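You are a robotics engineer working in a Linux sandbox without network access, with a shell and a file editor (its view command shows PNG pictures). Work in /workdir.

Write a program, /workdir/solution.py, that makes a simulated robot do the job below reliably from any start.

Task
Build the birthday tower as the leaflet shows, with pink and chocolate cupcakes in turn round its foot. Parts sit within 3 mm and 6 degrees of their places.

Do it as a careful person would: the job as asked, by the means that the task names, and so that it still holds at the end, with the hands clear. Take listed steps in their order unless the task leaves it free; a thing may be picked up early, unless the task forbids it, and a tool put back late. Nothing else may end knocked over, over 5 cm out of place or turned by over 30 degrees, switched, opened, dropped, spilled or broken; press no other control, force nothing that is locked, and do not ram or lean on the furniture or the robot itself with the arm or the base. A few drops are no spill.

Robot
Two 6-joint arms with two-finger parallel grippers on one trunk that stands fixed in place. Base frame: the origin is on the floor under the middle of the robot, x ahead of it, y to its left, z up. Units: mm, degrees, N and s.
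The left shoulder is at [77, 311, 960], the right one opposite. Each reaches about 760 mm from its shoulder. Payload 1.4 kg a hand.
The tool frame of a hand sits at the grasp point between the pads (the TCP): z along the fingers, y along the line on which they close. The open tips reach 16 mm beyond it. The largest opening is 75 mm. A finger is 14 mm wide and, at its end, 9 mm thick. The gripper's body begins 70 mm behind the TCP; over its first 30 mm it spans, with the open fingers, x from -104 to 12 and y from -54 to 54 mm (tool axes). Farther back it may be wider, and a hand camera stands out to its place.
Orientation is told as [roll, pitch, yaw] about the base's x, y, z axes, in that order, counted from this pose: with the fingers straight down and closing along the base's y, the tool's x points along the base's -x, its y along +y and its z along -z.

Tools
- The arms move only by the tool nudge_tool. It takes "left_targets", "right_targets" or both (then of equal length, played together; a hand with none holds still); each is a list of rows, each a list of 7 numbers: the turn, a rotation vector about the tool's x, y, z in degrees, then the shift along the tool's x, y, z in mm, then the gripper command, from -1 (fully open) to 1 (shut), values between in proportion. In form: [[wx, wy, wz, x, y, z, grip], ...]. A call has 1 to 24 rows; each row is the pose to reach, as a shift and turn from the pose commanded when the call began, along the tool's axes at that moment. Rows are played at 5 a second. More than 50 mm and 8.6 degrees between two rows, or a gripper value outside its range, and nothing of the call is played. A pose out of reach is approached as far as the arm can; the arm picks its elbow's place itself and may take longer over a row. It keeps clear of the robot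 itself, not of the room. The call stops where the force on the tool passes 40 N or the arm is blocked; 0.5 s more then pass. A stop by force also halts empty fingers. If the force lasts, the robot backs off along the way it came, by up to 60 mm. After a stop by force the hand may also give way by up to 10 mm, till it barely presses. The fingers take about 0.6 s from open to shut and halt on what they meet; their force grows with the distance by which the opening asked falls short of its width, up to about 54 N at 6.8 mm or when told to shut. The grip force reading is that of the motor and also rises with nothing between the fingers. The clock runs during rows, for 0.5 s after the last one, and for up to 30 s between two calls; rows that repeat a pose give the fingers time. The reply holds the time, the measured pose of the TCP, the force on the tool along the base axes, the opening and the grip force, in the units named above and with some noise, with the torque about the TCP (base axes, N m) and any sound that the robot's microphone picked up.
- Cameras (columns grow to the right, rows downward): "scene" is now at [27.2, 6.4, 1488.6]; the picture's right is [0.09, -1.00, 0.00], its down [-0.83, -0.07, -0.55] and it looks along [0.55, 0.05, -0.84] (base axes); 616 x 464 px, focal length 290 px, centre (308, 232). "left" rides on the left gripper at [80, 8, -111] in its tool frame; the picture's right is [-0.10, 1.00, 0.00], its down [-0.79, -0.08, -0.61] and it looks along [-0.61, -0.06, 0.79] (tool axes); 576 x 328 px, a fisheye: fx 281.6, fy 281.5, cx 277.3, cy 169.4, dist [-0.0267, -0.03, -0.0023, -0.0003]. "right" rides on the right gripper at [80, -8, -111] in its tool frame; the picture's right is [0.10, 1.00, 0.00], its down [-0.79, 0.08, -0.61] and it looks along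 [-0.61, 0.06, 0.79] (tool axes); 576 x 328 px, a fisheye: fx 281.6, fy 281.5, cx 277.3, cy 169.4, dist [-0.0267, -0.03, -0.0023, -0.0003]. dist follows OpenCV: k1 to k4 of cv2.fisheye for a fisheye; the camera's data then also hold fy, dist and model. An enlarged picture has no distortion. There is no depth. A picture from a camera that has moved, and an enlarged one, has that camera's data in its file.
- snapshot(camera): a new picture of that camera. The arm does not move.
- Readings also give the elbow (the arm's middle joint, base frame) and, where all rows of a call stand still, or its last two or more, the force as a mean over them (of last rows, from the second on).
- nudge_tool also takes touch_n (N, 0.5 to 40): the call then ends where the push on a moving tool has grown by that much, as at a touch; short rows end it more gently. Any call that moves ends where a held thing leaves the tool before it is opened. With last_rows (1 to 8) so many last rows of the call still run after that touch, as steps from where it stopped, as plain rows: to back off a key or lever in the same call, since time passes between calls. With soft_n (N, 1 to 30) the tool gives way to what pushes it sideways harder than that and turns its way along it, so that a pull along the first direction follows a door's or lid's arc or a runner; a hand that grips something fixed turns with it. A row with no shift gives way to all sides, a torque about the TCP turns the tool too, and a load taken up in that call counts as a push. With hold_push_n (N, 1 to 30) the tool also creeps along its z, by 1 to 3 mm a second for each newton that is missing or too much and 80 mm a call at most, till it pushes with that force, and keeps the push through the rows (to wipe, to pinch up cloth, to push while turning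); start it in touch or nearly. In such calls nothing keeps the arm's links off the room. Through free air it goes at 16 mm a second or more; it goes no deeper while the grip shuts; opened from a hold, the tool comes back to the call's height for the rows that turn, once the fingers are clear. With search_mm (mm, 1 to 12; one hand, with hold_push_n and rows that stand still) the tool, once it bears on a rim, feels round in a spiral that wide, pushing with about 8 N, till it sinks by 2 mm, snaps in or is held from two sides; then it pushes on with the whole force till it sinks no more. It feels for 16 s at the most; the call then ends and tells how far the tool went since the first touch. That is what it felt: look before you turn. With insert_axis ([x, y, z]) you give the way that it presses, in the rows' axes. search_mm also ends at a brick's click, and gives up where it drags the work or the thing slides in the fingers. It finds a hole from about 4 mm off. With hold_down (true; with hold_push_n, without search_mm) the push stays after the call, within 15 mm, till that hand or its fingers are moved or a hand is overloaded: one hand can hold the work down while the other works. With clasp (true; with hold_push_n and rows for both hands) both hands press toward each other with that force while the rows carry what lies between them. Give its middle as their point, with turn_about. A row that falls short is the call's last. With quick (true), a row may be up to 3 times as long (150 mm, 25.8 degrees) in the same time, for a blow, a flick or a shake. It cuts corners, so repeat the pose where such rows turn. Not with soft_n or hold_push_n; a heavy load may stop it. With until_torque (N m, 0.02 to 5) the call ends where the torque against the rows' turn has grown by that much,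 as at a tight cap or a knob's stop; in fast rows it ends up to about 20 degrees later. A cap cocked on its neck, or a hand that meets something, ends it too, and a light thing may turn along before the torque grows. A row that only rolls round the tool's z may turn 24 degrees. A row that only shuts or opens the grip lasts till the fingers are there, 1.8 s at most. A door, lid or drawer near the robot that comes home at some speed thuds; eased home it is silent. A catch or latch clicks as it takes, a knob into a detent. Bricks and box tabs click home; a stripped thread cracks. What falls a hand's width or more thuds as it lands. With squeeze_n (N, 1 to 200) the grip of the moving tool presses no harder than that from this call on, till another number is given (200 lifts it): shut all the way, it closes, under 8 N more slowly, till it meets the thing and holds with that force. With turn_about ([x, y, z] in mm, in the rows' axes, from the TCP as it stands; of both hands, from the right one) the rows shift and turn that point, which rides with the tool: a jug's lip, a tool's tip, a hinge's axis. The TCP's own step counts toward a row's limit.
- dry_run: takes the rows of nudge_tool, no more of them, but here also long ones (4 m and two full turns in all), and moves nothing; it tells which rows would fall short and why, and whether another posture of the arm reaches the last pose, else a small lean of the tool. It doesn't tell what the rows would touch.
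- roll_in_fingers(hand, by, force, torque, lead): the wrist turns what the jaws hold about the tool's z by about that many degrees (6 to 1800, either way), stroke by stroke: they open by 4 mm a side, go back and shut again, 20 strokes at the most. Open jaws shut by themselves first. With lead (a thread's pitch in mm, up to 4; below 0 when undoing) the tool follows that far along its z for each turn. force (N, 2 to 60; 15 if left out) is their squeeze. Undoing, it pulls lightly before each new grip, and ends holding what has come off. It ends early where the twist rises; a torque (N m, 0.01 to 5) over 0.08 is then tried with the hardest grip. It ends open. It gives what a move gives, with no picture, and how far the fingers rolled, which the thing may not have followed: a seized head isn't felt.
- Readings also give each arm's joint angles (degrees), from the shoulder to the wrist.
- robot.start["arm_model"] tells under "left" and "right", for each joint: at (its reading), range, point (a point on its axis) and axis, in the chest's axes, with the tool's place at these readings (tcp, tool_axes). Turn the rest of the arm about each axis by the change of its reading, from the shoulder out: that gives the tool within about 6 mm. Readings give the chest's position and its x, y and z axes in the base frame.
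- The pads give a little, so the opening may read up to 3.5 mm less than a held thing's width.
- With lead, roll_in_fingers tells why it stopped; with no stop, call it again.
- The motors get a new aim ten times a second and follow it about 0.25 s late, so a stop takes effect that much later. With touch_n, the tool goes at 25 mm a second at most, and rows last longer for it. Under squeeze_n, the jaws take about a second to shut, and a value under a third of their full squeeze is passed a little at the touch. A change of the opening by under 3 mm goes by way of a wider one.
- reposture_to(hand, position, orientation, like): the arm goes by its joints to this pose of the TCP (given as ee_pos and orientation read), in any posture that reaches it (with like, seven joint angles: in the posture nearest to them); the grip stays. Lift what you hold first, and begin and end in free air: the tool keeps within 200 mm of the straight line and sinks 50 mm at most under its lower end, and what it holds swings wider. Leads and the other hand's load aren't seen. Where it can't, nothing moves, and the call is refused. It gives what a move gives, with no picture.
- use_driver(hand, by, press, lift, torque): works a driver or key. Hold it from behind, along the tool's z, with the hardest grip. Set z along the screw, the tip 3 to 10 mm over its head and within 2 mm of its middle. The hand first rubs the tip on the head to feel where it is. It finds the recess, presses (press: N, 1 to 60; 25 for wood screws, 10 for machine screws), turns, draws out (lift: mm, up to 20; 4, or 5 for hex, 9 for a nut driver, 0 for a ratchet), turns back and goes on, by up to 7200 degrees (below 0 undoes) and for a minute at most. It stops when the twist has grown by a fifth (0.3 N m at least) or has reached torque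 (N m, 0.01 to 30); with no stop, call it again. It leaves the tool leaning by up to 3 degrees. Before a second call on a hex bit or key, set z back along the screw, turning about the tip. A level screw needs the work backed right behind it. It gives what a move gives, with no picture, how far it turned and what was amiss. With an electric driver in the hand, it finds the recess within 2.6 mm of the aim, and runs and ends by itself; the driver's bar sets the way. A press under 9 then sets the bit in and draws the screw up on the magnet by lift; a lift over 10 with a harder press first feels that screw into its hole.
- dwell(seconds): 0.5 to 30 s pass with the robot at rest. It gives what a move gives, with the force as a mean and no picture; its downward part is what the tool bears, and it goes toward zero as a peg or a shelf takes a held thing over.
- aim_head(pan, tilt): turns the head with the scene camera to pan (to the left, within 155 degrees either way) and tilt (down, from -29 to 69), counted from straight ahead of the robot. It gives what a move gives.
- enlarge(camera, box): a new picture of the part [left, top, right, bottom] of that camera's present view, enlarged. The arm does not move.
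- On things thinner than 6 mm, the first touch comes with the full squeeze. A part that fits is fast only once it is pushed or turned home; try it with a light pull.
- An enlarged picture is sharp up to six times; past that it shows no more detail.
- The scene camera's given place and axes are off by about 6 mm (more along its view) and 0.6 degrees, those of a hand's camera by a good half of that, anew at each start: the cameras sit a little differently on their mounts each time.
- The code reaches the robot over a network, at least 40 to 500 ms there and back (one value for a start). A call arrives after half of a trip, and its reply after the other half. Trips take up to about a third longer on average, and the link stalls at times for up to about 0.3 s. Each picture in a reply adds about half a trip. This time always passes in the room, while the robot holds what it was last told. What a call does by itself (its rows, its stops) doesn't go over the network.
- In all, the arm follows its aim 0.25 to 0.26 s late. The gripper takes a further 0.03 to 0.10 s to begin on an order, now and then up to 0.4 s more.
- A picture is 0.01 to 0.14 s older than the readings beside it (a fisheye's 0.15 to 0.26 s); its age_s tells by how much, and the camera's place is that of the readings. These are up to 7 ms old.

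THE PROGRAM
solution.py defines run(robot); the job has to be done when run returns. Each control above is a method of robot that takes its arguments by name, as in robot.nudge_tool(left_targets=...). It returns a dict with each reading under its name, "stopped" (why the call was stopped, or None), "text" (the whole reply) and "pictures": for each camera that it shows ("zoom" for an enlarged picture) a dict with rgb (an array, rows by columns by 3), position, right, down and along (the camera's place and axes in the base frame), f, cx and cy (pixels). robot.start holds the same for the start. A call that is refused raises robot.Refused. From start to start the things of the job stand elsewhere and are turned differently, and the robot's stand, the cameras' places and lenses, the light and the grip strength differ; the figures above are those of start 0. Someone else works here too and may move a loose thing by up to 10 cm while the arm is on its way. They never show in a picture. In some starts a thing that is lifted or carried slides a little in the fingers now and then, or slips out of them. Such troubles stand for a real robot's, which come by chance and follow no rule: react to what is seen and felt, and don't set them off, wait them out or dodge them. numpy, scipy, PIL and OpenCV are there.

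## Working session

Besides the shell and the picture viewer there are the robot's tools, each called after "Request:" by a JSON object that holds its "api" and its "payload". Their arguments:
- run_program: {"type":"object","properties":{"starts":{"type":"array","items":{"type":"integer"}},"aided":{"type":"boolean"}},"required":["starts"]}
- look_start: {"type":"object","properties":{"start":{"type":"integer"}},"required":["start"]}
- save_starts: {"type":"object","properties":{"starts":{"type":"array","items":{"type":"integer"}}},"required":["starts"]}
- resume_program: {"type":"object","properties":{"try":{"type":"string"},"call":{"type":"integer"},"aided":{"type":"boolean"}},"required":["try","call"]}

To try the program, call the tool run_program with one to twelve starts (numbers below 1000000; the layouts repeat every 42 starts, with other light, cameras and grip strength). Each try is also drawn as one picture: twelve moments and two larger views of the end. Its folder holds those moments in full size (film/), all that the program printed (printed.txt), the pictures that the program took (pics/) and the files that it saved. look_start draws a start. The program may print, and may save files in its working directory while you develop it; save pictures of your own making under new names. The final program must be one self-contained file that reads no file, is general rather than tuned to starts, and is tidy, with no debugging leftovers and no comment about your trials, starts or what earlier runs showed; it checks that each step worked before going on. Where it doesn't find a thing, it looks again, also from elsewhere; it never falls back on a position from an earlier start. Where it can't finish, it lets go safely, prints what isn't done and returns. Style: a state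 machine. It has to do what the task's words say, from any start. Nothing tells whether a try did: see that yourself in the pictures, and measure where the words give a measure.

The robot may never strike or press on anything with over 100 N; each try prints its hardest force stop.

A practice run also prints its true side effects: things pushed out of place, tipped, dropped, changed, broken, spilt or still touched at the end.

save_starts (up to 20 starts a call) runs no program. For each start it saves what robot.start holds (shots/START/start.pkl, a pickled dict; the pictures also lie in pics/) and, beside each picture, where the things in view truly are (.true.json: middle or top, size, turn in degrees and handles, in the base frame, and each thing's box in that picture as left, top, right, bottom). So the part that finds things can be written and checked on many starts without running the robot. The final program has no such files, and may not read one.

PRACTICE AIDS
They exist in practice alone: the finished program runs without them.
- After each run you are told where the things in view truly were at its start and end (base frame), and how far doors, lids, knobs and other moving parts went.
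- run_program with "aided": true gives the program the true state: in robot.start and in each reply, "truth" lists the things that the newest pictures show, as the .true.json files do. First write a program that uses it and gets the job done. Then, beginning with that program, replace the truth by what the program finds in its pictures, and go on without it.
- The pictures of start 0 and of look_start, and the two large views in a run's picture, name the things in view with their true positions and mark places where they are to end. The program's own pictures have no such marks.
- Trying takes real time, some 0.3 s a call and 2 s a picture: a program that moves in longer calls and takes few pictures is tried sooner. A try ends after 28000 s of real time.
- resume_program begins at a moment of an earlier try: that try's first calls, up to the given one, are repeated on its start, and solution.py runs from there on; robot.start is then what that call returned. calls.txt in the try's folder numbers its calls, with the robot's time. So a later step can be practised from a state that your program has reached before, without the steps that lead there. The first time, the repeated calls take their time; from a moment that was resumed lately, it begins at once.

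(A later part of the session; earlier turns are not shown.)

```bash
cd /workdir; cat src/g_job.py
```

```text
# ---------------------------------------------------------------- the job

STANDOFF = 50.0         # an empty hand pauses this far back along its fingers
HOVER = 12.0            # a carried part pauses this far over the mouth of its seat
SQUEEZE = -3.0          # the least merit that a grip may have when no better one is left
SECTOR = 62.0           # rings this far round from the arm's side of the stand are in easy reach


def backed(pose, distance=STANDOFF):
    return pose + -distance * pose.R[:, 2]


def withdrawn(tool, kind):
    """Where the open hand is clear of the part that it has set down."""
    return tool @ Pose([-25, 0, 0]) if kind is CAKE else backed(tool)


def levelled(tool):
    """The same tool pose with one finger straight over the other."""
    return Pose(tool.p, swing(tool.R[:, 1] * np.sign(tool.R[2, 1])) @ tool.R)


def holds(kind):
    """The ways to grip a part, as lists of tool poses in its frame that differ only in heading."""
    if kind is CAKE:
        return [[Pose(UP * kind.waist, lean(heading, pitch, roll)) @ Pose([-66.5, 0, 0]) for heading in range(0, 360, 5)]
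                for roll in (90, -90) for pitch in range(60, 86, 5)]
    depth = 5 if kind.width > 30 else 2
    return [[Pose(UP * kind.waist, lean(heading, pitch)) @ Pose(-depth * UP) for heading in range(0, 360, 9)]
            for pitch in range(20, 51, 5)]


def awkwardness(arm, tools):
    """Small costs for a hand twisted out of the arm's plane, a straight elbow, and a pose that has failed."""
    p, R = np.array([tool.p for tool in tools]), np.array([tool.R for tool in tools])
    headings = bearing(np.where(abs(R[:, 2:, 1]) > 0.7, R[..., 2], np.cross(R[..., 1], UP)))
    cost = 0.02 * abs(wrap(headings - bearing(p - arm.base))) + 0.1 * np.clip(65 - arm.solve(p, R)[0][:, 2], 0, 40)
    for failed in arm.shunned:
        cost += 2 * (norm(p - failed.p, axis=1) < 90) * (norm(rotvec(R @ failed.R.T), axis=1) < 12)
    return cost


class Job:
    """The state machine: each state is a method that returns the next one."""

    PATIENCE = 70       # states that may pass without another part being seated

    def __init__(self, robot):
        self.robot, self.gauge, self.pans = robot, Gauge(), cycle((0, 10, -10))
        self.arms = {name: Arm(robot, self.gauge, name) for name in ('left', 'right')}
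        self.layout, self.scene, self.berth, self.parked = Layout(self.gauge), None, None, set()
        self.step, self.arm, self.turning = STEPS[0], None, None
        self.part = self.seat = self.hold = self.held = None
        self.strikes = 0    # setbacks with the part that is in the hand

    def run(self, state=None):
        state, most, idle = state or self.survey, 0, 0
        while state and idle < self.PATIENCE:
            try:
                mark(self, state)
                state = state()
            except (Setback, self.robot.Refused) as setback:
                print(f'Setback: {setback}.')
                note('SETBACK', setback)
                state = self.survey if state == self.recover else self.recover
            seated = len(self.layout.seated(*STEPS))
            most, idle = max(most, seated), 0 if seated > most else idle + 1
        self.finish()

    # ---- moves

    def travel(self, arm, goal):
        balls = hand_balls(arm.gap)
        if self.held and arm is self.arm:
            balls = np.r_[balls, self.part.balls(self.held)]
        way = route(arm, goal, balls, self.layout.airspace())
        self.parked.discard(arm)
        arm.move(*way, speed=130 if self.held else 200)

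    def park(self, *arms):
        for arm in arms:
            side = np.sign(arm.base[1])
            pose, laden = Pose([240, 540 * side, 1020], lean(45 * side, 15)), self.held and arm is self.arm
            if arm not in self.parked:
                if self.layout.fixtures:
                    self.travel(arm, pose)
                if not laden:
                    arm.rehome(pose)
                self.parked.add(arm)

    def use(self, name):
        self.park(*(arm for arm in self.arms.values() if arm.name != name))
        self.arm = self.arms[name]
        return self.arm

    def sight_stand(self, camera, view, reach=0, turns=(0,)):
        """Fits the stand near where it is believed to be, and learns from the fit."""
        guess, slack, model = self.gauge.stand(), [30, 30, 30, 6, 6, 10], self.layout.among_seated(stand_model)
        self.layout.hide(view, self.layout.loose(*STEPS))
        guesses = sweep(view, model, guess, reach, 4, turns, 4) if reach else [guess]
        sighting = best_sighting(view, model, guesses, slack, (20, 14, 10, 8, 6, 4, 3) if reach else (10, 7, 5))
        sighting = Sighting(view, model, sighting.pose, slack)
        note('stand', camera.name, sighting.share, guess.step_to(sighting.pose))
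        if sighting.share < 0.45:
            raise Setback('the stand is not where it was')
        camera.learn_stand(sighting)
        return sighting.pose

    def find_stand(self, view):
        """Finds the stand in the head's view, wherever it has got to."""
        known, doubt = self.gauge.stand(), 21 if self.layout.seated(*STEPS) else 45
        stand = spot_stand(view, self.layout.among_seated(stand_model), known.yaw, doubt)
        if not stand:
            raise Setback('the stand is not to be seen')
        note('survey stand', stand.share, known.step_to(stand.pose))
        if norm((stand.pose.p - known.p)[:2]) > 6 or abs(wrap(stand.pose.yaw - known.yaw)) > 2:
            self.gauge.shift_stand(stand.pose, 50)
        self.scene.learn_stand(stand)
        view.pose = self.scene.eye()

    # ---- states

    def survey(self):
        """Finds the stand and the loose parts with the head's camera, and checks the seated ones."""
        layout = self.layout
        self.park(*self.arms.values())
        if not layout.fixtures:
            self.robot.aim_head(pan=next(self.pans), tilt=55)
            self.scene = Camera(self.robot, self.gauge, 'scene', self.robot.snapshot(camera='scene')['pictures']['scene'])
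        view = self.scene.panorama()
        self.find_stand(view)
        if self.held:
            hide_arm(view, self.arm)
            view.cover(self.part.kind.hull(self.arm.pose @ self.held))
        layout.parts = [part for part in layout.seated(*STEPS) if not layout.is_gone(view, part)]
        layout.hide(view, layout.parts)
        places = WORKSPACE[norm((WORKSPACE - self.gauge.stand().p)[:, :2], axis=1) > STAND_RADIUS + 10]
        for kind in STEPS:
            missing = len(layout.vacant(kind)) - bool(self.held and self.part.kind is kind)
            found = spot(view, kind, places + UP * kind.rest) if missing else []
            note('survey', kind.name, missing, *[(round(s.share, 2), s.pose.p.round().tolist()) for s in found])
            layout.parts += [Part(kind, upright(*s.pose.p[:2], kind.rest, s.pose.yaw)) for s in found[:missing]]
            if not found and not layout.fixtures:
                raise Setback(f'no {kind.name} is to be seen')
        if self.step is PILLAR and all(map(layout.loose, STEPS)) and not layout.seated(PILLAR) and not self.held:
            layout.note_fixtures(view)
            self.berth = layout.berth()
        return self.carry if self.held else self.choose if self.arms['right'].calibrated else self.calibrate

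    def calibrate(self):
        """Shows the stand to a hand's camera from several sides, and from over the hand's parts."""
        arm = self.use(next(name for name, arm in self.arms.items() if not arm.calibrated))
        centre, side = self.gauge.stand().p, np.sign(arm.base[1])
        parts = np.mean([part.pose.p for part in self.layout.parts if part.kind.hand == arm.name], 0)
        ahead, across = bearing(centre - arm.base), bearing(centre - parts)
        views = [(ahead, 20, 910, 60), (ahead - 45 * side, 35, 880, 60), (ahead + 40 * side, 30, 890, 60),
                 (ahead, 20, 860, 190), (across, 20, 910, 230)]
        for index, (heading, pitch, height, distance) in enumerate(views):
            poses = [Pose(centre * [1, 1, 0] + UP * (height + rise) - (distance + back) * radial(heading + twist),
                          lean(heading + twist, pitch))
                     for twist in (0, 15 * side, 30 * side) for back in range(0, 180, 20) for rise in (0, 30, 60)]
            clear, room = assess(arm, np.array([p.p for p in poses]), np.array([p.R for p in poses]),
                                 hand_balls(arm.gap), self.layout.blocks())
            fit = np.flatnonzero((clear > 40) & (room > 8))
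            if len(fit):
                self.travel(arm, poses[fit[0]])
                self.sight_stand(arm, arm.look(centre, 125), 24 if index else 48, (0,) if index else range(-6, 7, 3))
            if not index and not arm.learn_fingers():
                raise Setback(f'the {arm.name} fingertips do not stand out')
        arm.calibrated = True
        note(self.gauge.state)
        return self.survey if self.arms['right'].calibrated else self.calibrate

    def choose(self):
        """Decides on the next move of the leaflet's steps; after each step all is looked over."""
        layout = self.layout
        kind = next((kind for kind in STEPS if layout.vacant(kind)), None)
        if kind is not self.step:
            self.step = kind
            return self.survey
        if kind is None:
            return None
        if not layout.loose(kind):
            return self.search
        self.turning = None if layout.strays(*STEPS) else self.plan_turn(kind)
        self.use('left' if self.turning else kind.hand)
        if self.turning:
            return self.turn
        self.plan_transfer(kind)
        return self.fetch_cake if kind is CAKE else self.fetch

    def search(self):
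        raise Setback(f'a {self.step.name} is not to be seen')

    def ring_angles(self, rings):
        """How far round these rings lie from the side of the stand that faces the left arm."""
        stand = self.gauge.stand()
        return wrap(stand.yaw + bearing(rings) - bearing(self.arms['left'].base - stand.p))

    def plan_turn(self, kind):
        """The empty ring by which to move the stand and the angle to turn it by, if that is called for."""
        layout = self.layout
        rings = np.concatenate([flavour.seats[layout.vacant(flavour)] for flavour in (PINK, CHOCOLATE)])
        angles = self.ring_angles(rings)
        handles = np.flatnonzero(abs(angles) <= SECTOR + 8)
        if not len(handles):
            return None
        if kind is PILLAR:
            if layout.seated(PILLAR) or norm(self.berth - self.gauge.stand().p) < 35:
                return None
            return rings[abs(angles).argmin()], 0.0
        wanted = self.ring_angles(kind.seats[layout.vacant(kind)])
        if len(rings) == 1 and layout.loose(CAKE):
            turns = [goal - angles[0] for goal in range(-45, 46, 5)]
            *worth, now = (plan[0] for plan in self.plan_cake(*turns, 0))
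            eased = np.convolve(np.pad(worth, 2, 'wrap'), np.ones(5) / 5, 'valid') - 0.003 * np.abs(turns)
            return (rings[0], turns[eased.argmax()]) if now < eased.max() - 0.7 or abs(angles[0]) > SECTOR else None
        if (abs(wanted) <= SECTOR).any() and len(handles) > 1:
            return None

        def worth(option):
            beyond = np.sort(np.maximum(abs(wrap(wanted + option[1])) - 47, 0))[:2]
            return -beyond.sum() - 0.5 * beyond[0] - 0.05 * abs(option[1])

        return max(((rings[handle], goal - angles[handle]) for handle in handles for goal in range(-60, 61, 5)), key=worth)

    def turn(self):
        """Grips an empty ring and slides or turns the stand by it."""
        arm, (ring, angle), stand = self.arm, self.turning, self.gauge.stand()
        goal = upright(*self.berth, stand.yaw + angle)
        stages = [Pose(*stage) for stage in zip(*between(stand, goal, np.linspace(0, 1, int(abs(angle) / 12) + 2)))]
        options = [(twist, pitch) for twist in range(-40, 41, 10) for pitch in range(10, 41, 10)]
        grips = [Pose(ring + UP * 1.5, lean(bearing(-ring) + twist, pitch)) @ Pose([-3, 0, -16]) for twist, pitch in options]
        fixed = self.layout.surroundings()[1:]
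        worth = np.minimum(
            merit(arm, [[stand @ grip + UP * 8, backed(stand @ grip)] for grip in grips], 62, self.layout.blocks()),
            merit(arm, [[stage @ grip for stage in stages] + [backed(goal @ grip)] for grip in grips], 62, fixed))
        best = (worth - np.abs(options) @ [0.02, 0.03] - awkwardness(arm, [stand @ grip for grip in grips]) / 2).argmax()
        note('turn', ring, angle, goal.p, options[best], worth[best])
        if worth[best] < SQUEEZE:
            raise Setback('the stand cannot be turned from here')
        grip = grips[best]
        arm.set_gap(62)
        self.travel(arm, backed(stand @ grip))
        stand = self.sight_stand(arm, arm.look(stand.p, 125), 8)
        arm.move(stand @ grip + UP * 7, speed=70)
        arm.settle(stand @ grip, tolerance=1.5)
        arm.set_gap(0)
        note('ring gap', arm.gap)
        if abs(arm.gap - 48) > 4:
            raise Setback('the fingers missed the ring')
        grip = stand.inv() @ arm.pose
        try:
            ticks = np.linspace(0, 1, int(max(abs(angle) / 4, norm(goal.p - stand.p) / 8)) + 4)[1:]
            path = [Pose(*stage) @ grip for stage in zip(*between(stand, goal, ticks ** 2 * (3 - 2 * ticks)))]
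            arm.follow([arm.solve(pose.p, pose.R)[0] for pose in path], free=False)
            arm.relax()
        finally:
            arm.set_gap(62)
            self.gauge.shift_stand(arm.pose @ grip.inv(), 10)
        note('lag', goal.step_to(self.gauge.stand()))
        arm.move(backed(arm.pose + UP * 10), speed=70)
        self.sight_stand(arm, arm.look(self.gauge.stand().p, 125), 40, range(-24, 25, 4))
        return self.choose

    def rate_places(self, kind, tools, blocks):
        """The merit and the cost of setting down a part with each of these tool poses."""
        arm = self.arms[kind.hand]
        stations = [[tool, withdrawn(tool, kind), tool + UP * (kind.plunge + HOVER)] for tool in tools]
        worth, cost = merit(arm, stations, kind.gaps, blocks), awkwardness(arm, tools)
        if kind is CAKE:
            eye, middle = self.scene.eye().p, self.gauge.stand() @ (CAKE.seats[0] + CAKE.middle)
            cost += [max(95 - forearm_gap(arm, tool, eye, middle), 0) / 10 if fit > -10 else 0
                     for tool, fit in zip(tools, worth)]
        return worth, cost

    def plan_cake(self, *turns):
        """For each of these turns of the stand, the best grip on the cake: its worth, merit and pose."""
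        arm, layout, stand = self.arms['right'], self.layout, self.gauge.stand()
        part, seat = layout.loose(CAKE)[0], Pose(stand.p + CAKE.seats[0])
        blocks, best, rated = layout.blocks(part), [(-np.inf,)] * len(turns), {}
        for family in holds(CAKE):
            picks, side = [part.pose @ hold for hold in family], np.sign(family[0].R[2, 1])
< truncated lines 284-311 >
...e_seat(kind)
        parts, seat = layout.strays(kind)[:1] or layout.loose(kind), layout.seat(kind, self.seat)

        def blindness(tools, pose, blocks):
            eyes = np.array([backed(tool) @ arm.mount.p for tool in tools])
            return 6 * hiddenness(eyes, pose @ np.outer([0.3, 1, 1.7], kind.middle), blocks)

        def options():
            for family in holds(kind):
                tools, blocks = [seat @ hold for hold in family], layout.blocks(*layout.strays(kind)[:1])
                place, extra = self.rate_places(kind, tools, blocks)
                extra += blindness(tools, seat, blocks) + 0.2 * abs(np.degrees(np.arccos(-family[0].R[2, 2])) - kind.pitch)
                second = (place - extra).argmax()
                for part in parts:
                    tools, blocks = [part.pose @ hold for hold in family], layout.blocks(part)
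                    pick = merit(arm, [[tool, backed(tool), tool + UP * kind.lift] for tool in tools], kind.gaps, blocks)
                    cost = awkwardness(arm, tools) + blindness(tools, part.pose, blocks) + 0.01 * part.pose.p[0]
                    first = (pick - cost).argmax()
                    both = min(pick[first], place[second])
                    yield both - cost[first] - extra[second] + 3 * min(both, 0), both, family[first], part

        choices = [(*self.plan_cake(0)[0], parts[0])] if kind is CAKE else options()
        _, room, self.hold, self.part = max(choices, key=lambda choice: choice[0])
        note('plan', kind.name, self.part.pose.p, self.seat, room, np.degrees(np.arccos(-self.hold.R[2, 2])))
        if room < SQUEEZE:
            raise Setback(f'no grip on a {kind.name} has room')

    def take(self, held):
        """Notes that the part is in the hand now, at this pose."""
        self.layout.parts.remove(self.part)
        self.held, self.strikes = held, 0

    def fetch(self):
        """Looks at the part from close by, grips it and lifts it out."""
        arm, part, kind = self.arm, self.part, self.part.kind
        arm.set_gap(kind.gaps[1])
        self.travel(arm, backed(part.pose @ self.hold))
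        view = arm.look(part.pose @ kind.middle, 70)
        guesses = sweep(view, kind.model, part.pose, 22, 2)
        sighting = best_sighting(view, kind.model, guesses, [8, 8, 3, 0.3, 0.3, 10])
        note('part', sighting.share, part.pose.step_to(sighting.pose))
        if sighting.share < 0.45:
            raise Setback(f'the {kind.name} is not where it was')
        moved, part.pose = norm(sighting.pose.p - part.pose.p) > 9, Pose(sighting.pose.p, part.pose.R)
        if moved:
            return self.choose
        if kind.soft and not self.layout.strays(kind):
            self.layout.hide(view, self.layout.parts)
            if any(s.share > 0.6 for flavour in (PINK, CHOCOLATE) for s in spot(view, flavour, part.pose.p + grid(80, 4))):
                raise Setback('another cupcake has been put beside it')
        tool = part.pose @ self.hold
        arm.move(backed(tool, 12), tool, speed=70)
        arm.settle(tool, tolerance=1.0)
        arm.set_gap(0, kind.squeeze)
        note('gap', arm.gap, arm.pose.step_to(tool))
        if not kind.grips(arm.gap):
            raise Setback(f'the fingers missed the {kind.name}')
        held = arm.pose.inv() @ part.pose
        self.take(held + [0, -(held @ (UP * kind.waist))[1], 0])
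        arm.move(arm.pose + UP * kind.lift, speed=50)
        return self.carry

    def fetch_cake(self):
        """Slips the fingers along the rim of the cake's plate, pinches it and lifts the cake."""
        arm, part, dip = self.arm, self.part, -self.hold.R[2, 2]
        gap = 14 + 60 * dip
        arm.set_gap(gap)
        self.travel(arm, backed(part.pose @ self.hold, 65))
        view = arm.look(arm.pose @ [35, 0, 50], 80)
        sighting = best_sighting(view, cake_model, sweep(view, cake_model, part.pose, 12, 2), [4, 4, 3, 0.3, 0.3, 0.5], (12, 8, 5, 3))
        note('part', sighting.share, part.pose.step_to(sighting.pose))
        if sighting.share < 0.45:
            raise Setback('the cake is not where it was')
        part.pose = Pose(sighting.pose.p, part.pose.R)
        tool = part.pose @ self.hold + UP * -14 * dip
        arm.move(backed(tool, 62), tool, speed=60)
        arm.settle(tool, tolerance=1.2)
        arm.set_gap(0)
        note('closing', arm.gap, tool.step_to(arm.pose))
        if not CAKE.grips(arm.gap):
            raise Setback('the fingers missed the plate')
        self.take(levelled(self.hold).inv())
        arm.load = CAKE_WEIGHT, self.held @ CAKE.middle
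        arm.move(tool + UP * 60, speed=30)
        note('lifted', arm.gap, tool.step_to(arm.pose), arm.sag)
        return self.carry

    def sight_held(self, view):
        """Finds how the part sits in the fingers now; it may have slid or swung between them."""
        arm, kind, tool = self.arm, self.part.kind, self.arm.pose
        if not kind.grips(arm.gap):
            raise Setback(f'the {kind.name} slipped out')
        model = gripped(kind.model, self.held, arm.gap / kind.width if kind.soft else 1)
        axes, droop = np.kron(np.eye(2), tool.R), 4 if kind is CAKE else 0.8

        def slack(slide, turn):
            return axes @ np.diag(np.square([slide, 0.6, slide, droop, turn, droop])) @ axes.T

        sighting = Sighting(view, model, tool, slack(1, 1.5), (12, 8, 5, 3, 2))
        note('held', sighting.share, tool.step_to(sighting.pose) @ axes, arm.gap)
        if sighting.share < 0.75 or norm(sighting.pose.p - tool.p) > 2:
            guesses = sweep(view, model, tool, 16, 2, range(-42, 43, 3), 5, tool.R[:, [2, 0, 1]])
            slid = best_sighting(view, model, guesses + [sighting.pose], slack(3, 4), (12, 8, 5, 3, 2))
            note('slid', slid.share, tool.step_to(slid.pose) @ axes)
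            sighting = slid if slid.share > sighting.share + 0.06 else sighting
        if sighting.share < 0.4:
            raise Setback(f'the {kind.name} is not to be seen in the fingers')
        # The picture tells the part's direction far better than its distance, and slides go downward.
        ray, shift = (tool.p - view.pose.p) / norm(tool.p - view.pose.p), sighting.pose.p - tool.p
        firmness = ray / np.square([1, 1, 1 + norm(np.cross(shift, ray))])
        seen = sighting.pose + -ray * (firmness @ shift) / (firmness @ ray + 0.08)
        note('in hand', tool.step_to(seen))
        self.held = tool.inv() @ seen @ self.held

    def carry(self):
        """Brings the part over its seat, with the hand on the side that has most room."""
        kind, seat = self.part.kind, self.layout.seat(self.part.kind, self.seat)
        tools = [seat @ upright(0, 0, 0, yaw) @ self.held.inv() for yaw in range(0, 360, 90 if kind is CAKE else 2)]
        worth, cost = self.rate_places(kind, tools, self.layout.blocks())
        best = (worth - cost + 3 * np.minimum(worth, 0)).argmax()
        note('carry', worth[best], cost[best])
        if worth[best] < 2 * SQUEEZE:
            raise Setback(f'held like this, the {kind.name} has no room at its seat')
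        self.travel(self.arm, tools[best] + UP * (kind.plunge + HOVER))
        return self.insert

    def sight_seat(self, view):
        """Where the seat is, as a view of the hand's camera shows it."""
        arm, kind, layout = self.arm, self.part.kind, self.layout
        view.cover(kind.hull(arm.pose @ self.held))
        if kind is CANDLE:
            cake = layout.seated(CAKE)[0]
            model = layout.among_seated(cake_model, cake.pose, *layout.seated(PILLAR, PINK, CHOCOLATE, CAKE))
            support = Sighting(view, model, layout.pose(cake), [3, 3, 2, 0.4, 0.4, 3], (12, 8, 5, 3, 2))
            note('cake', support.share, layout.pose(cake).step_to(support.pose))
            support = support.pose
        else:
            support = self.sight_stand(arm, view)
        return arm.eye() @ view.pose.inv() @ support @ Pose(kind.seats[self.seat])

    def sight_cake(self):
        """Finds the carried cake and the stand under it with the head's camera; returns the seat."""
        arm, tool = self.arm, self.arm.pose
        if not CAKE.grips(arm.gap):
            raise Setback('the cake slipped out')
        view, model = self.scene.look(self.gauge.stand().p + UP * 60, 150), gripped(cake_model, self.held)
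        hide_arm(view, arm)
        guesses = sweep(view, model, tool, 16, 2, range(-21, 22, 3))
        sighting = best_sighting(view, model, guesses, [9, 9, 0.05, 2, 2, 9])
        note('above', sighting.share, tool.step_to(sighting.pose))
        if sighting.share < 0.45:
            raise Setback('the cake is not to be seen in the fingers')
        self.held = tool.inv() @ sighting.pose @ self.held
        view.cover(CAKE.hull(tool @ self.held))
        self.sight_stand(self.scene, view)
        return view.pose @ self.scene.eye().inv() @ self.layout.seat(CAKE, 0)

    def insert(self):
        """Lines the part up with its seat as a camera shows both, and sets it down."""
        arm, kind = self.arm, self.part.kind
        for attempt in range(5):
            if kind is CAKE:
                seat = self.sight_cake()
            else:
                view = arm.look(arm.pose @ self.held.p, 70)
                self.sight_held(view)
                before, seat = self.sight_grip(view), self.sight_seat(view)
            pose = arm.pose @ self.held
            note('seat', pose.p - seat.p, pose.tilt)
            turn = seat.R @ rot(UP * 90 * round(wrap(pose.yaw - seat.yaw) / 90)) if kind is CAKE else swing(pose.R[:, 2]) @ pose.R
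            target = Pose(seat.p, turn) @ self.held.inv()
            aim = target + radial(bearing(target.R[:, 2]) + [0, 0, 180, 0, 90][attempt]) * 2.0 * (attempt > 1)
            tip = self.held @ (UP * kind.bodies[0][1])
            arm.move(aim + UP * (kind.plunge + 3), speed=50)
            arm.settle(aim + UP * (kind.plunge + 2.2), tip, 0.7)
            arm.move(aim + UP * (-1 if kind.soft else -3), speed=22, free=False)
            miss = arm.pose @ tip - target @ tip
            note('insert', miss, arm.pose.step_to(target)[3:])
            if miss[2] < 0.45 * kind.plunge and norm(miss[:2]) < 4.5:
                if kind is CAKE:
                    return self.release
                after = self.sight_grip(arm.look(arm.pose @ self.held.p, 70))
                note('grip', before, after)
                if after[0] > before[0] - 0.2 and after[1] - before[1] < 0.35 * kind.plunge:
                    return self.release
            arm.move(arm.pose + UP * (kind.plunge + HOVER - miss[2]), speed=40, free=False)
        raise Setback(f'the {kind.name} does not go into its seat')

    def sight_grip(self, view):
        """How well the held part shows where it should, and how far it has ridden up in the fingers."""
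        kind, tool = self.part.kind, self.arm.pose
        model = gripped(sunk(kind.model), self.held, self.arm.gap / kind.width if kind.soft else 1)
        sighting = Sighting(view, model, tool, [0.7, 0.7, 4, 2, 2, 0.5], (12, 8, 5, 3, 2))
        return sighting.share, (sighting.pose.p - tool.p)[2]

    def let_go(self):
        """Opens the fingers and draws them back; returns where the part was left."""
        arm, kind = self.arm, self.part.kind
        if arm.load:
            arm.load, arm.sag = None, np.zeros(6)
        arm.relax()
        arm.set_gap(kind.gaps[1])
        pose, self.held = arm.pose @ self.held, None
        return pose

    def release(self):
        """Lets go, draws back and checks how the part stands."""
        arm, part, kind, layout = self.arm, self.part, self.part.kind, self.layout
        seat = layout.seat(kind, self.seat)
        pose = seat @ upright(0, 0, 0, 90 * round(wrap(self.let_go().yaw - seat.yaw) / 90))
        part.seat, part.pose = self.seat, self.gauge.stand().inv() @ pose
        layout.parts.append(part)
        arm.move(withdrawn(arm.pose, kind), speed=50)
        view = (self.scene if kind is CAKE else arm).look(pose @ kind.middle, max(70, 1.5 * kind.radius))
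        if kind is CAKE:
            hide_arm(view, arm)
        sighting = Sighting(view, sunk(kind.model) if kind.soft else kind.model, pose, [3, 3, 1.5, 2, 2, 5], (12, 8, 5, 3, 2))
        note('placed', sighting.share, pose.step_to(sighting.pose))
        if sighting.share < 0.55:
            astray = best_sighting(view, kind.model, sweep(view, kind.model, pose + UP * 3, 16, 2), [8, 8, 4, 8, 8, 10])
            note('astray', astray.share, pose.step_to(astray.pose))
            if astray.share > max(sighting.share + 0.15, 0.5) and norm(astray.pose.p - pose.p) > 4:
                print(f'The {kind.name} does not sit in its place and is gripped again.')
                part.seat, part.pose = None, astray.pose
            elif sighting.share < 0.35:
                raise Setback(f'the {kind.name} is not to be seen in its place')
        return self.choose

    def put_back(self):
        """Returns the part in the hand to where it was picked up."""
        arm, part, kind = self.arm, self.part, self.part.kind
        tool = part.pose @ self.hold if kind is CAKE else part.pose @ self.held.inv()
        self.travel(arm, tool + UP * max(kind.lift, 30))
        arm.move(tool + UP * (kind.plunge + 3), speed=50)
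        with suppress(Setback):
            arm.settle(tool + UP * (kind.plunge + 2))
            arm.move(tool + -UP, speed=22, free=False)
        self.let_go()
        self.layout.parts.append(part)
        arm.move(withdrawn(arm.pose, kind), speed=50)
        return self.survey

    def recover(self):
        """Backs the hand out of the work, with what it still holds, so that all can be looked at anew."""
        arm = self.arm
        if self.held and not self.part.kind.grips(arm.gap):
            self.held = arm.load = None
        if arm and arm not in self.parked:
            arm.shunned.append(arm.pose)
            if not self.held:
                arm.set_gap(min(arm.gap + 14, arm.OPENING))
            at_plate = abs(arm.pose.R[2, 1]) > 0.7 and not self.held
            arm.move(withdrawn(arm.pose, CAKE) if at_plate else arm.pose + UP * 25, speed=50)
        self.strikes += 1
        if self.held and self.strikes % 2 == 0:
            return self.put_back
        return self.carry if self.held and self.part.kind is CAKE else self.survey

    def finish(self):
        """Sets down what is still held, clears the hands and tells what isn't done."""
        for arm in 2 * list(self.arms.values()):
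            with suppress(Setback, self.robot.Refused):
                if self.held:
                    self.put_back()
                self.park(arm)
        for kind in STEPS:
            if self.layout.vacant(kind):
                print(f'Not done: {len(self.layout.vacant(kind))} of {len(kind.seats)} ({kind.name}) not in place.')
        if not any(map(self.layout.vacant, STEPS)):
            print('The tower is built.')


def run(robot):
    Job(robot).run()
```

```bash
cd /workdir; sed -n 280,314p src/g_job.py; cat src/e_find.py src/x_dev.py
```

```text
        part, seat = layout.loose(CAKE)[0], Pose(stand.p + CAKE.seats[0])
        blocks, best, rated = layout.blocks(part), [(-np.inf,)] * len(turns), {}
        for family in holds(CAKE):
            picks, side = [part.pose @ hold for hold in family], np.sign(family[0].R[2, 1])
            dip = np.degrees(np.arcsin(-family[0].R[2, 2]))
            pick = merit(arm, [[tool, backed(tool, 65), tool + UP * 60] for tool in picks], 15 + dip, blocks)
            if side not in rated:
                rated[side] = np.array(self.rate_places(CAKE, [seat @ levelled(hold) for hold in family], blocks))
            cost = 0.15 * dip + awkwardness(arm, picks) / 2
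            for index, quarter in product(range(len(turns)), range(4)):
                shift = round((stand.yaw + turns[index]) / 5) + 18 * quarter
                place, extra = np.roll(rated[side], -shift, 1)
                both = np.minimum(pick, place + 2)
                worth = np.minimum(both, 7) - cost - extra / 2
                if worth.max() > best[index][0]:
                    best[index] = worth.max(), both[worth.argmax()], family[worth.argmax()]
        return best

    def choose_seat(self, kind):
        """Pillars and candles go in from the far side; cupcakes leave empty rings to turn the stand by."""
        layout, seats = self.layout, self.layout.vacant(kind)
        for stray in layout.strays(kind):
            return min(seats, key=lambda seat: norm(layout.seat(kind, seat).p - stray.pose.p))
        if not kind.soft:
            return max(seats, key=lambda seat: norm(layout.seat(kind, seat).p - self.arm.base))
        angles = dict(zip(seats, abs(self.ring_angles(kind.seats[seats]))))
        near = [seat for seat in seats if angles[seat] <= SECTOR] or seats
        return min(near, key=lambda seat: (((seat + 1) % 4 in seats) + ((seat - 1) % 4 in seats), angles[seat]))

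    def plan_transfer(self, kind):
        """Chooses a part, a seat and a grip that suits both."""
        arm, layout, self.seat = self.arm, self.layout, self.choose_seat(kind)
        parts, seat = layout.strays(kind)[:1] or layout.loose(kind), layout.seat(kind, self.seat)

        def blindness(tools, pose, blocks):
# ---------------------------------------------------------------- finding things

STANDING = [8, 8, 1.0, 0.2, 0.2, 10]        # slack of a thing that stands on a known level
WORKSPACE = grid(640, 4) + [500, -30, 0]
WORKSPACE = WORKSPACE[abs(WORKSPACE[:, 0] - 500) < 290]


def peaks(places, scores, least, apart, count):
    """Indices of the best places that lie some way from each other."""
    scores, chosen = scores.copy(), []
    while len(chosen) < count and (scores > least).any():
        chosen.append(scores.argmax())
        scores[norm(places - places[chosen[-1]], axis=1) < apart] = 0
    return chosen


def colour_share(view, colour, places, marks):
    pixels = view.project(places[:, None] + marks)
    return (sample(view.colours[colour], pixels) * view.shows(pixels)).mean(1)


def best_sighting(view, model, guesses, slack, reaches=(8, 5, 3, 2)):
    return max((Sighting(view, model, guess, slack, reaches) for guess in guesses), key=lambda s: s.share)


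def spot(view, kind, places):
    """Sightings of the parts of a kind that stand upright near any of these places, best first."""
    found, turns = [], range(0, 90, 9) if kind is CAKE else (0,)
    scores = colour_share(view, kind.colour, places, kind.marks)
    places, scores = places[scores > 0.2], scores[scores > 0.2]
    scores -= colour_share(view, kind.colour, places, kind.middle + (1.5 * kind.radius + 8) * radial(np.arange(0, 360, 30)))
    for index in peaks(places, scores, 0.15, max(kind.radius, 12), 4 + 4 * len(kind.seats)):
        guesses = sweep(view, kind.model, Pose(places[index]), 9 + 0.25 * kind.radius, 2, turns, 2)
        found.append(best_sighting(view, kind.model, guesses, STANDING))
    kept = []
    for sighting in sorted(found, key=lambda s: -s.share):
        if sighting.share > 0.5 and all(norm(sighting.pose.p - s.pose.p) > max(1.8 * kind.radius, 18) for s in kept):
            kept.append(sighting)
    return kept


def spot_stand(view, model, yaw, doubt):
    """The stand anywhere on the table, turned within `doubt` of `yaw`; or None."""
    places, ring = WORKSPACE + UP * DECK, radial(np.arange(0, 360, 15))
    scores = colour_share(view, 'blue', places, 122 * ring) - colour_share(view, 'blue', places, 140 * ring)
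    guesses = [guess for index in peaks(places, scores, 0.2, 100, 2) for half in (-doubt, 0)
               for guess in sweep(view, model, upright(*places[index], yaw + half), 8, 2, range(0, doubt, 3), 1)]
    sighting = guesses and best_sighting(view, model, guesses, [20, 20, 10, 0.7, 0.7, 10], (8, 6, 4, 3, 2))
    return sighting if sighting and sighting.share > 0.5 else None




# ---- development hooks
import pickle,time,traceback,io,os
NOTES=open('notes.txt','w');CALLS=[0,0.];T0=time.time();RESUME=None;VERBOSE=None
def note(*a): print(CALLS[0],'%.0f'%CALLS[1],*[np.round(x,2) if isinstance(x,(np.ndarray,float)) else x for x in a],file=NOTES,flush=True)
np.set_printoptions(precision=2,suppress=True,linewidth=220,legacy='1.25')
VIEWS=[];JOB=[None];STATES={}
def freeze(o,memo):
    if isinstance(o,Kind):return ('kind',o.name)
    if isinstance(o,_Spy):return ('robot',)
    if callable(o) and hasattr(o,'__self__'):return ('state',o.__name__)
    if isinstance(o,dict):return ('dict',[(freeze(k,memo),freeze(v,memo)) for k,v in o.items()]) if 'rgb' not in o else ('lens',{**o,'rgb':o['rgb'].shape})
    if isinstance(o,(list,tuple,set)):return (type(o).__name__,[freeze(v,memo) for v in o])
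    if type(o).__name__ in globals() and isinstance(globals()[type(o).__name__],type) and hasattr(o,'__dict__'):
        if id(o) in memo:return ('ref',id(o))
        memo[id(o)]=o;return ('obj',type(o).__name__,id(o),{k:freeze(v,memo) for k,v in o.__dict__.items()})
    if isinstance(o,cycle):return ("raw",None)
    return ('raw',o.copy() if isinstance(o,np.ndarray) else o)
def thaw(t,memo,robot):
    k=t[0]
    if k=='kind':return next(x for x in (PILLAR,PINK,CHOCOLATE,CAKE,CANDLE) if x.name==t[1])
    if k=='robot':return robot
    if k=='state':return getattr(memo['job'],t[1])
    if k=='dict':return {thaw(a,memo,robot):thaw(b,memo,robot) for a,b in t[1]}
    if k=='lens':return {**t[1],'rgb':np.zeros(t[1]['rgb'],'u1')}
    if k in('list','tuple','set'):return {'list':list,'tuple':tuple,'set':set}[k](thaw(v,memo,robot) for v in t[1])
    if k=='ref':return memo[t[1]]
    if k=='obj':
        o=memo[t[2]]=object.__new__(globals()[t[1]]);memo.setdefault('job',o)
        for a,v in t[3].items():setattr(o,a,thaw(v,memo,robot))
        return o
    return t[1].copy() if isinstance(t[1],np.ndarray) else t[1]
def restore(run,call,robot=None,index=0):
    name,t=pickle.load(open(f'/workdir/runs/{run}/states.pkl','rb'))[call][index];j=thaw(t,{},robot);return j,name
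def mark(job,state):
    note('STATE',state.__name__);STATES.setdefault(CALLS[0],[]).append((state.__name__,freeze(job,{})))
def dump():
    pickle.dump(STATES,open('states.pkl','wb'));pickle.dump(VIEWS,open('views.pkl','wb'))
def _keep(self,v,tag):
    j=JOB[0]
    VIEWS.append(dict(cam=self.name,call=CALLS[0],pose=(v.pose.p,v.pose.R),cast=self.cast,tag=tag,lens={**v.lens,'rgb':cv2.imencode('.png' if tag!='pano' else '.jpg',np.clip(v.lens['rgb'],0,255).astype('u1'))[1]},job=freeze(j,{})))
    return v
_look=Camera.look;_pano=Camera.panorama
Camera.look=lambda self,*a,**k:_keep(self,_look(self,*a,**k),'')
Camera.panorama=lambda self,*a,**k:_keep(self,_pano(self,*a,**k),'pano')
class _Spy:
    def __init__(s,r):s.r=r;s.start=r.start;s.Refused=r.Refused
    def __getattr__(s,n):
        f=getattr(s.r,n)
        def g(**k):
            r=f(**k);CALLS[0]+=1;CALLS[1]=r.get('time',CALLS[1]);s.last=r
            for line in r.get('text','').split('\n'):
                if line and not line.startswith(('time','left_','right_','chest ','head pan','left joints allow','right joints allow','taken')) and 'times; it has' not in line:note('TEXT',line[:300])
            if r.get('stopped'):note('STOPPED',r['stopped'])
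            if VERBOSE and n=='nudge_tool':note(' '.join(l for l in r['text'].split('\n') if l.startswith(VERBOSE)))
            return r
        return g
_settle=Arm.settle
def _settle2(self,goal,point=ORIGIN,*a,**k):
    n=CALLS[0];e=goal@point-self.pose@point;_settle(self,goal,point,*a,**k);note('  settle',CALLS[0]-n,e,goal@point-self.pose@point,self.pose.step_to(goal)[3:])
Arm.settle=_settle2
def run(robot):
    spy=_Spy(robot);first=None
    if RESUME:
        JOB[0],name=restore(RESUME[0],RESUME[1],spy,*RESUME[2:]);CALLS[0]=RESUME[1];first=getattr(JOB[0],name)
        if 'patch' in globals():patch(JOB[0])
        for arm in JOB[0].arms.values():
            if arm.name+'_ee_pos' in robot.start:arm.read(robot.start)
    else:JOB[0]=Job(spy)
    try:
        if 'experiment' in globals():experiment(JOB[0])
        else:JOB[0].run(first)
    except Exception:note(traceback.format_exc());raise
    finally:dump()
    note('real',time.time()-T0,'cpu',time.process_time())
```

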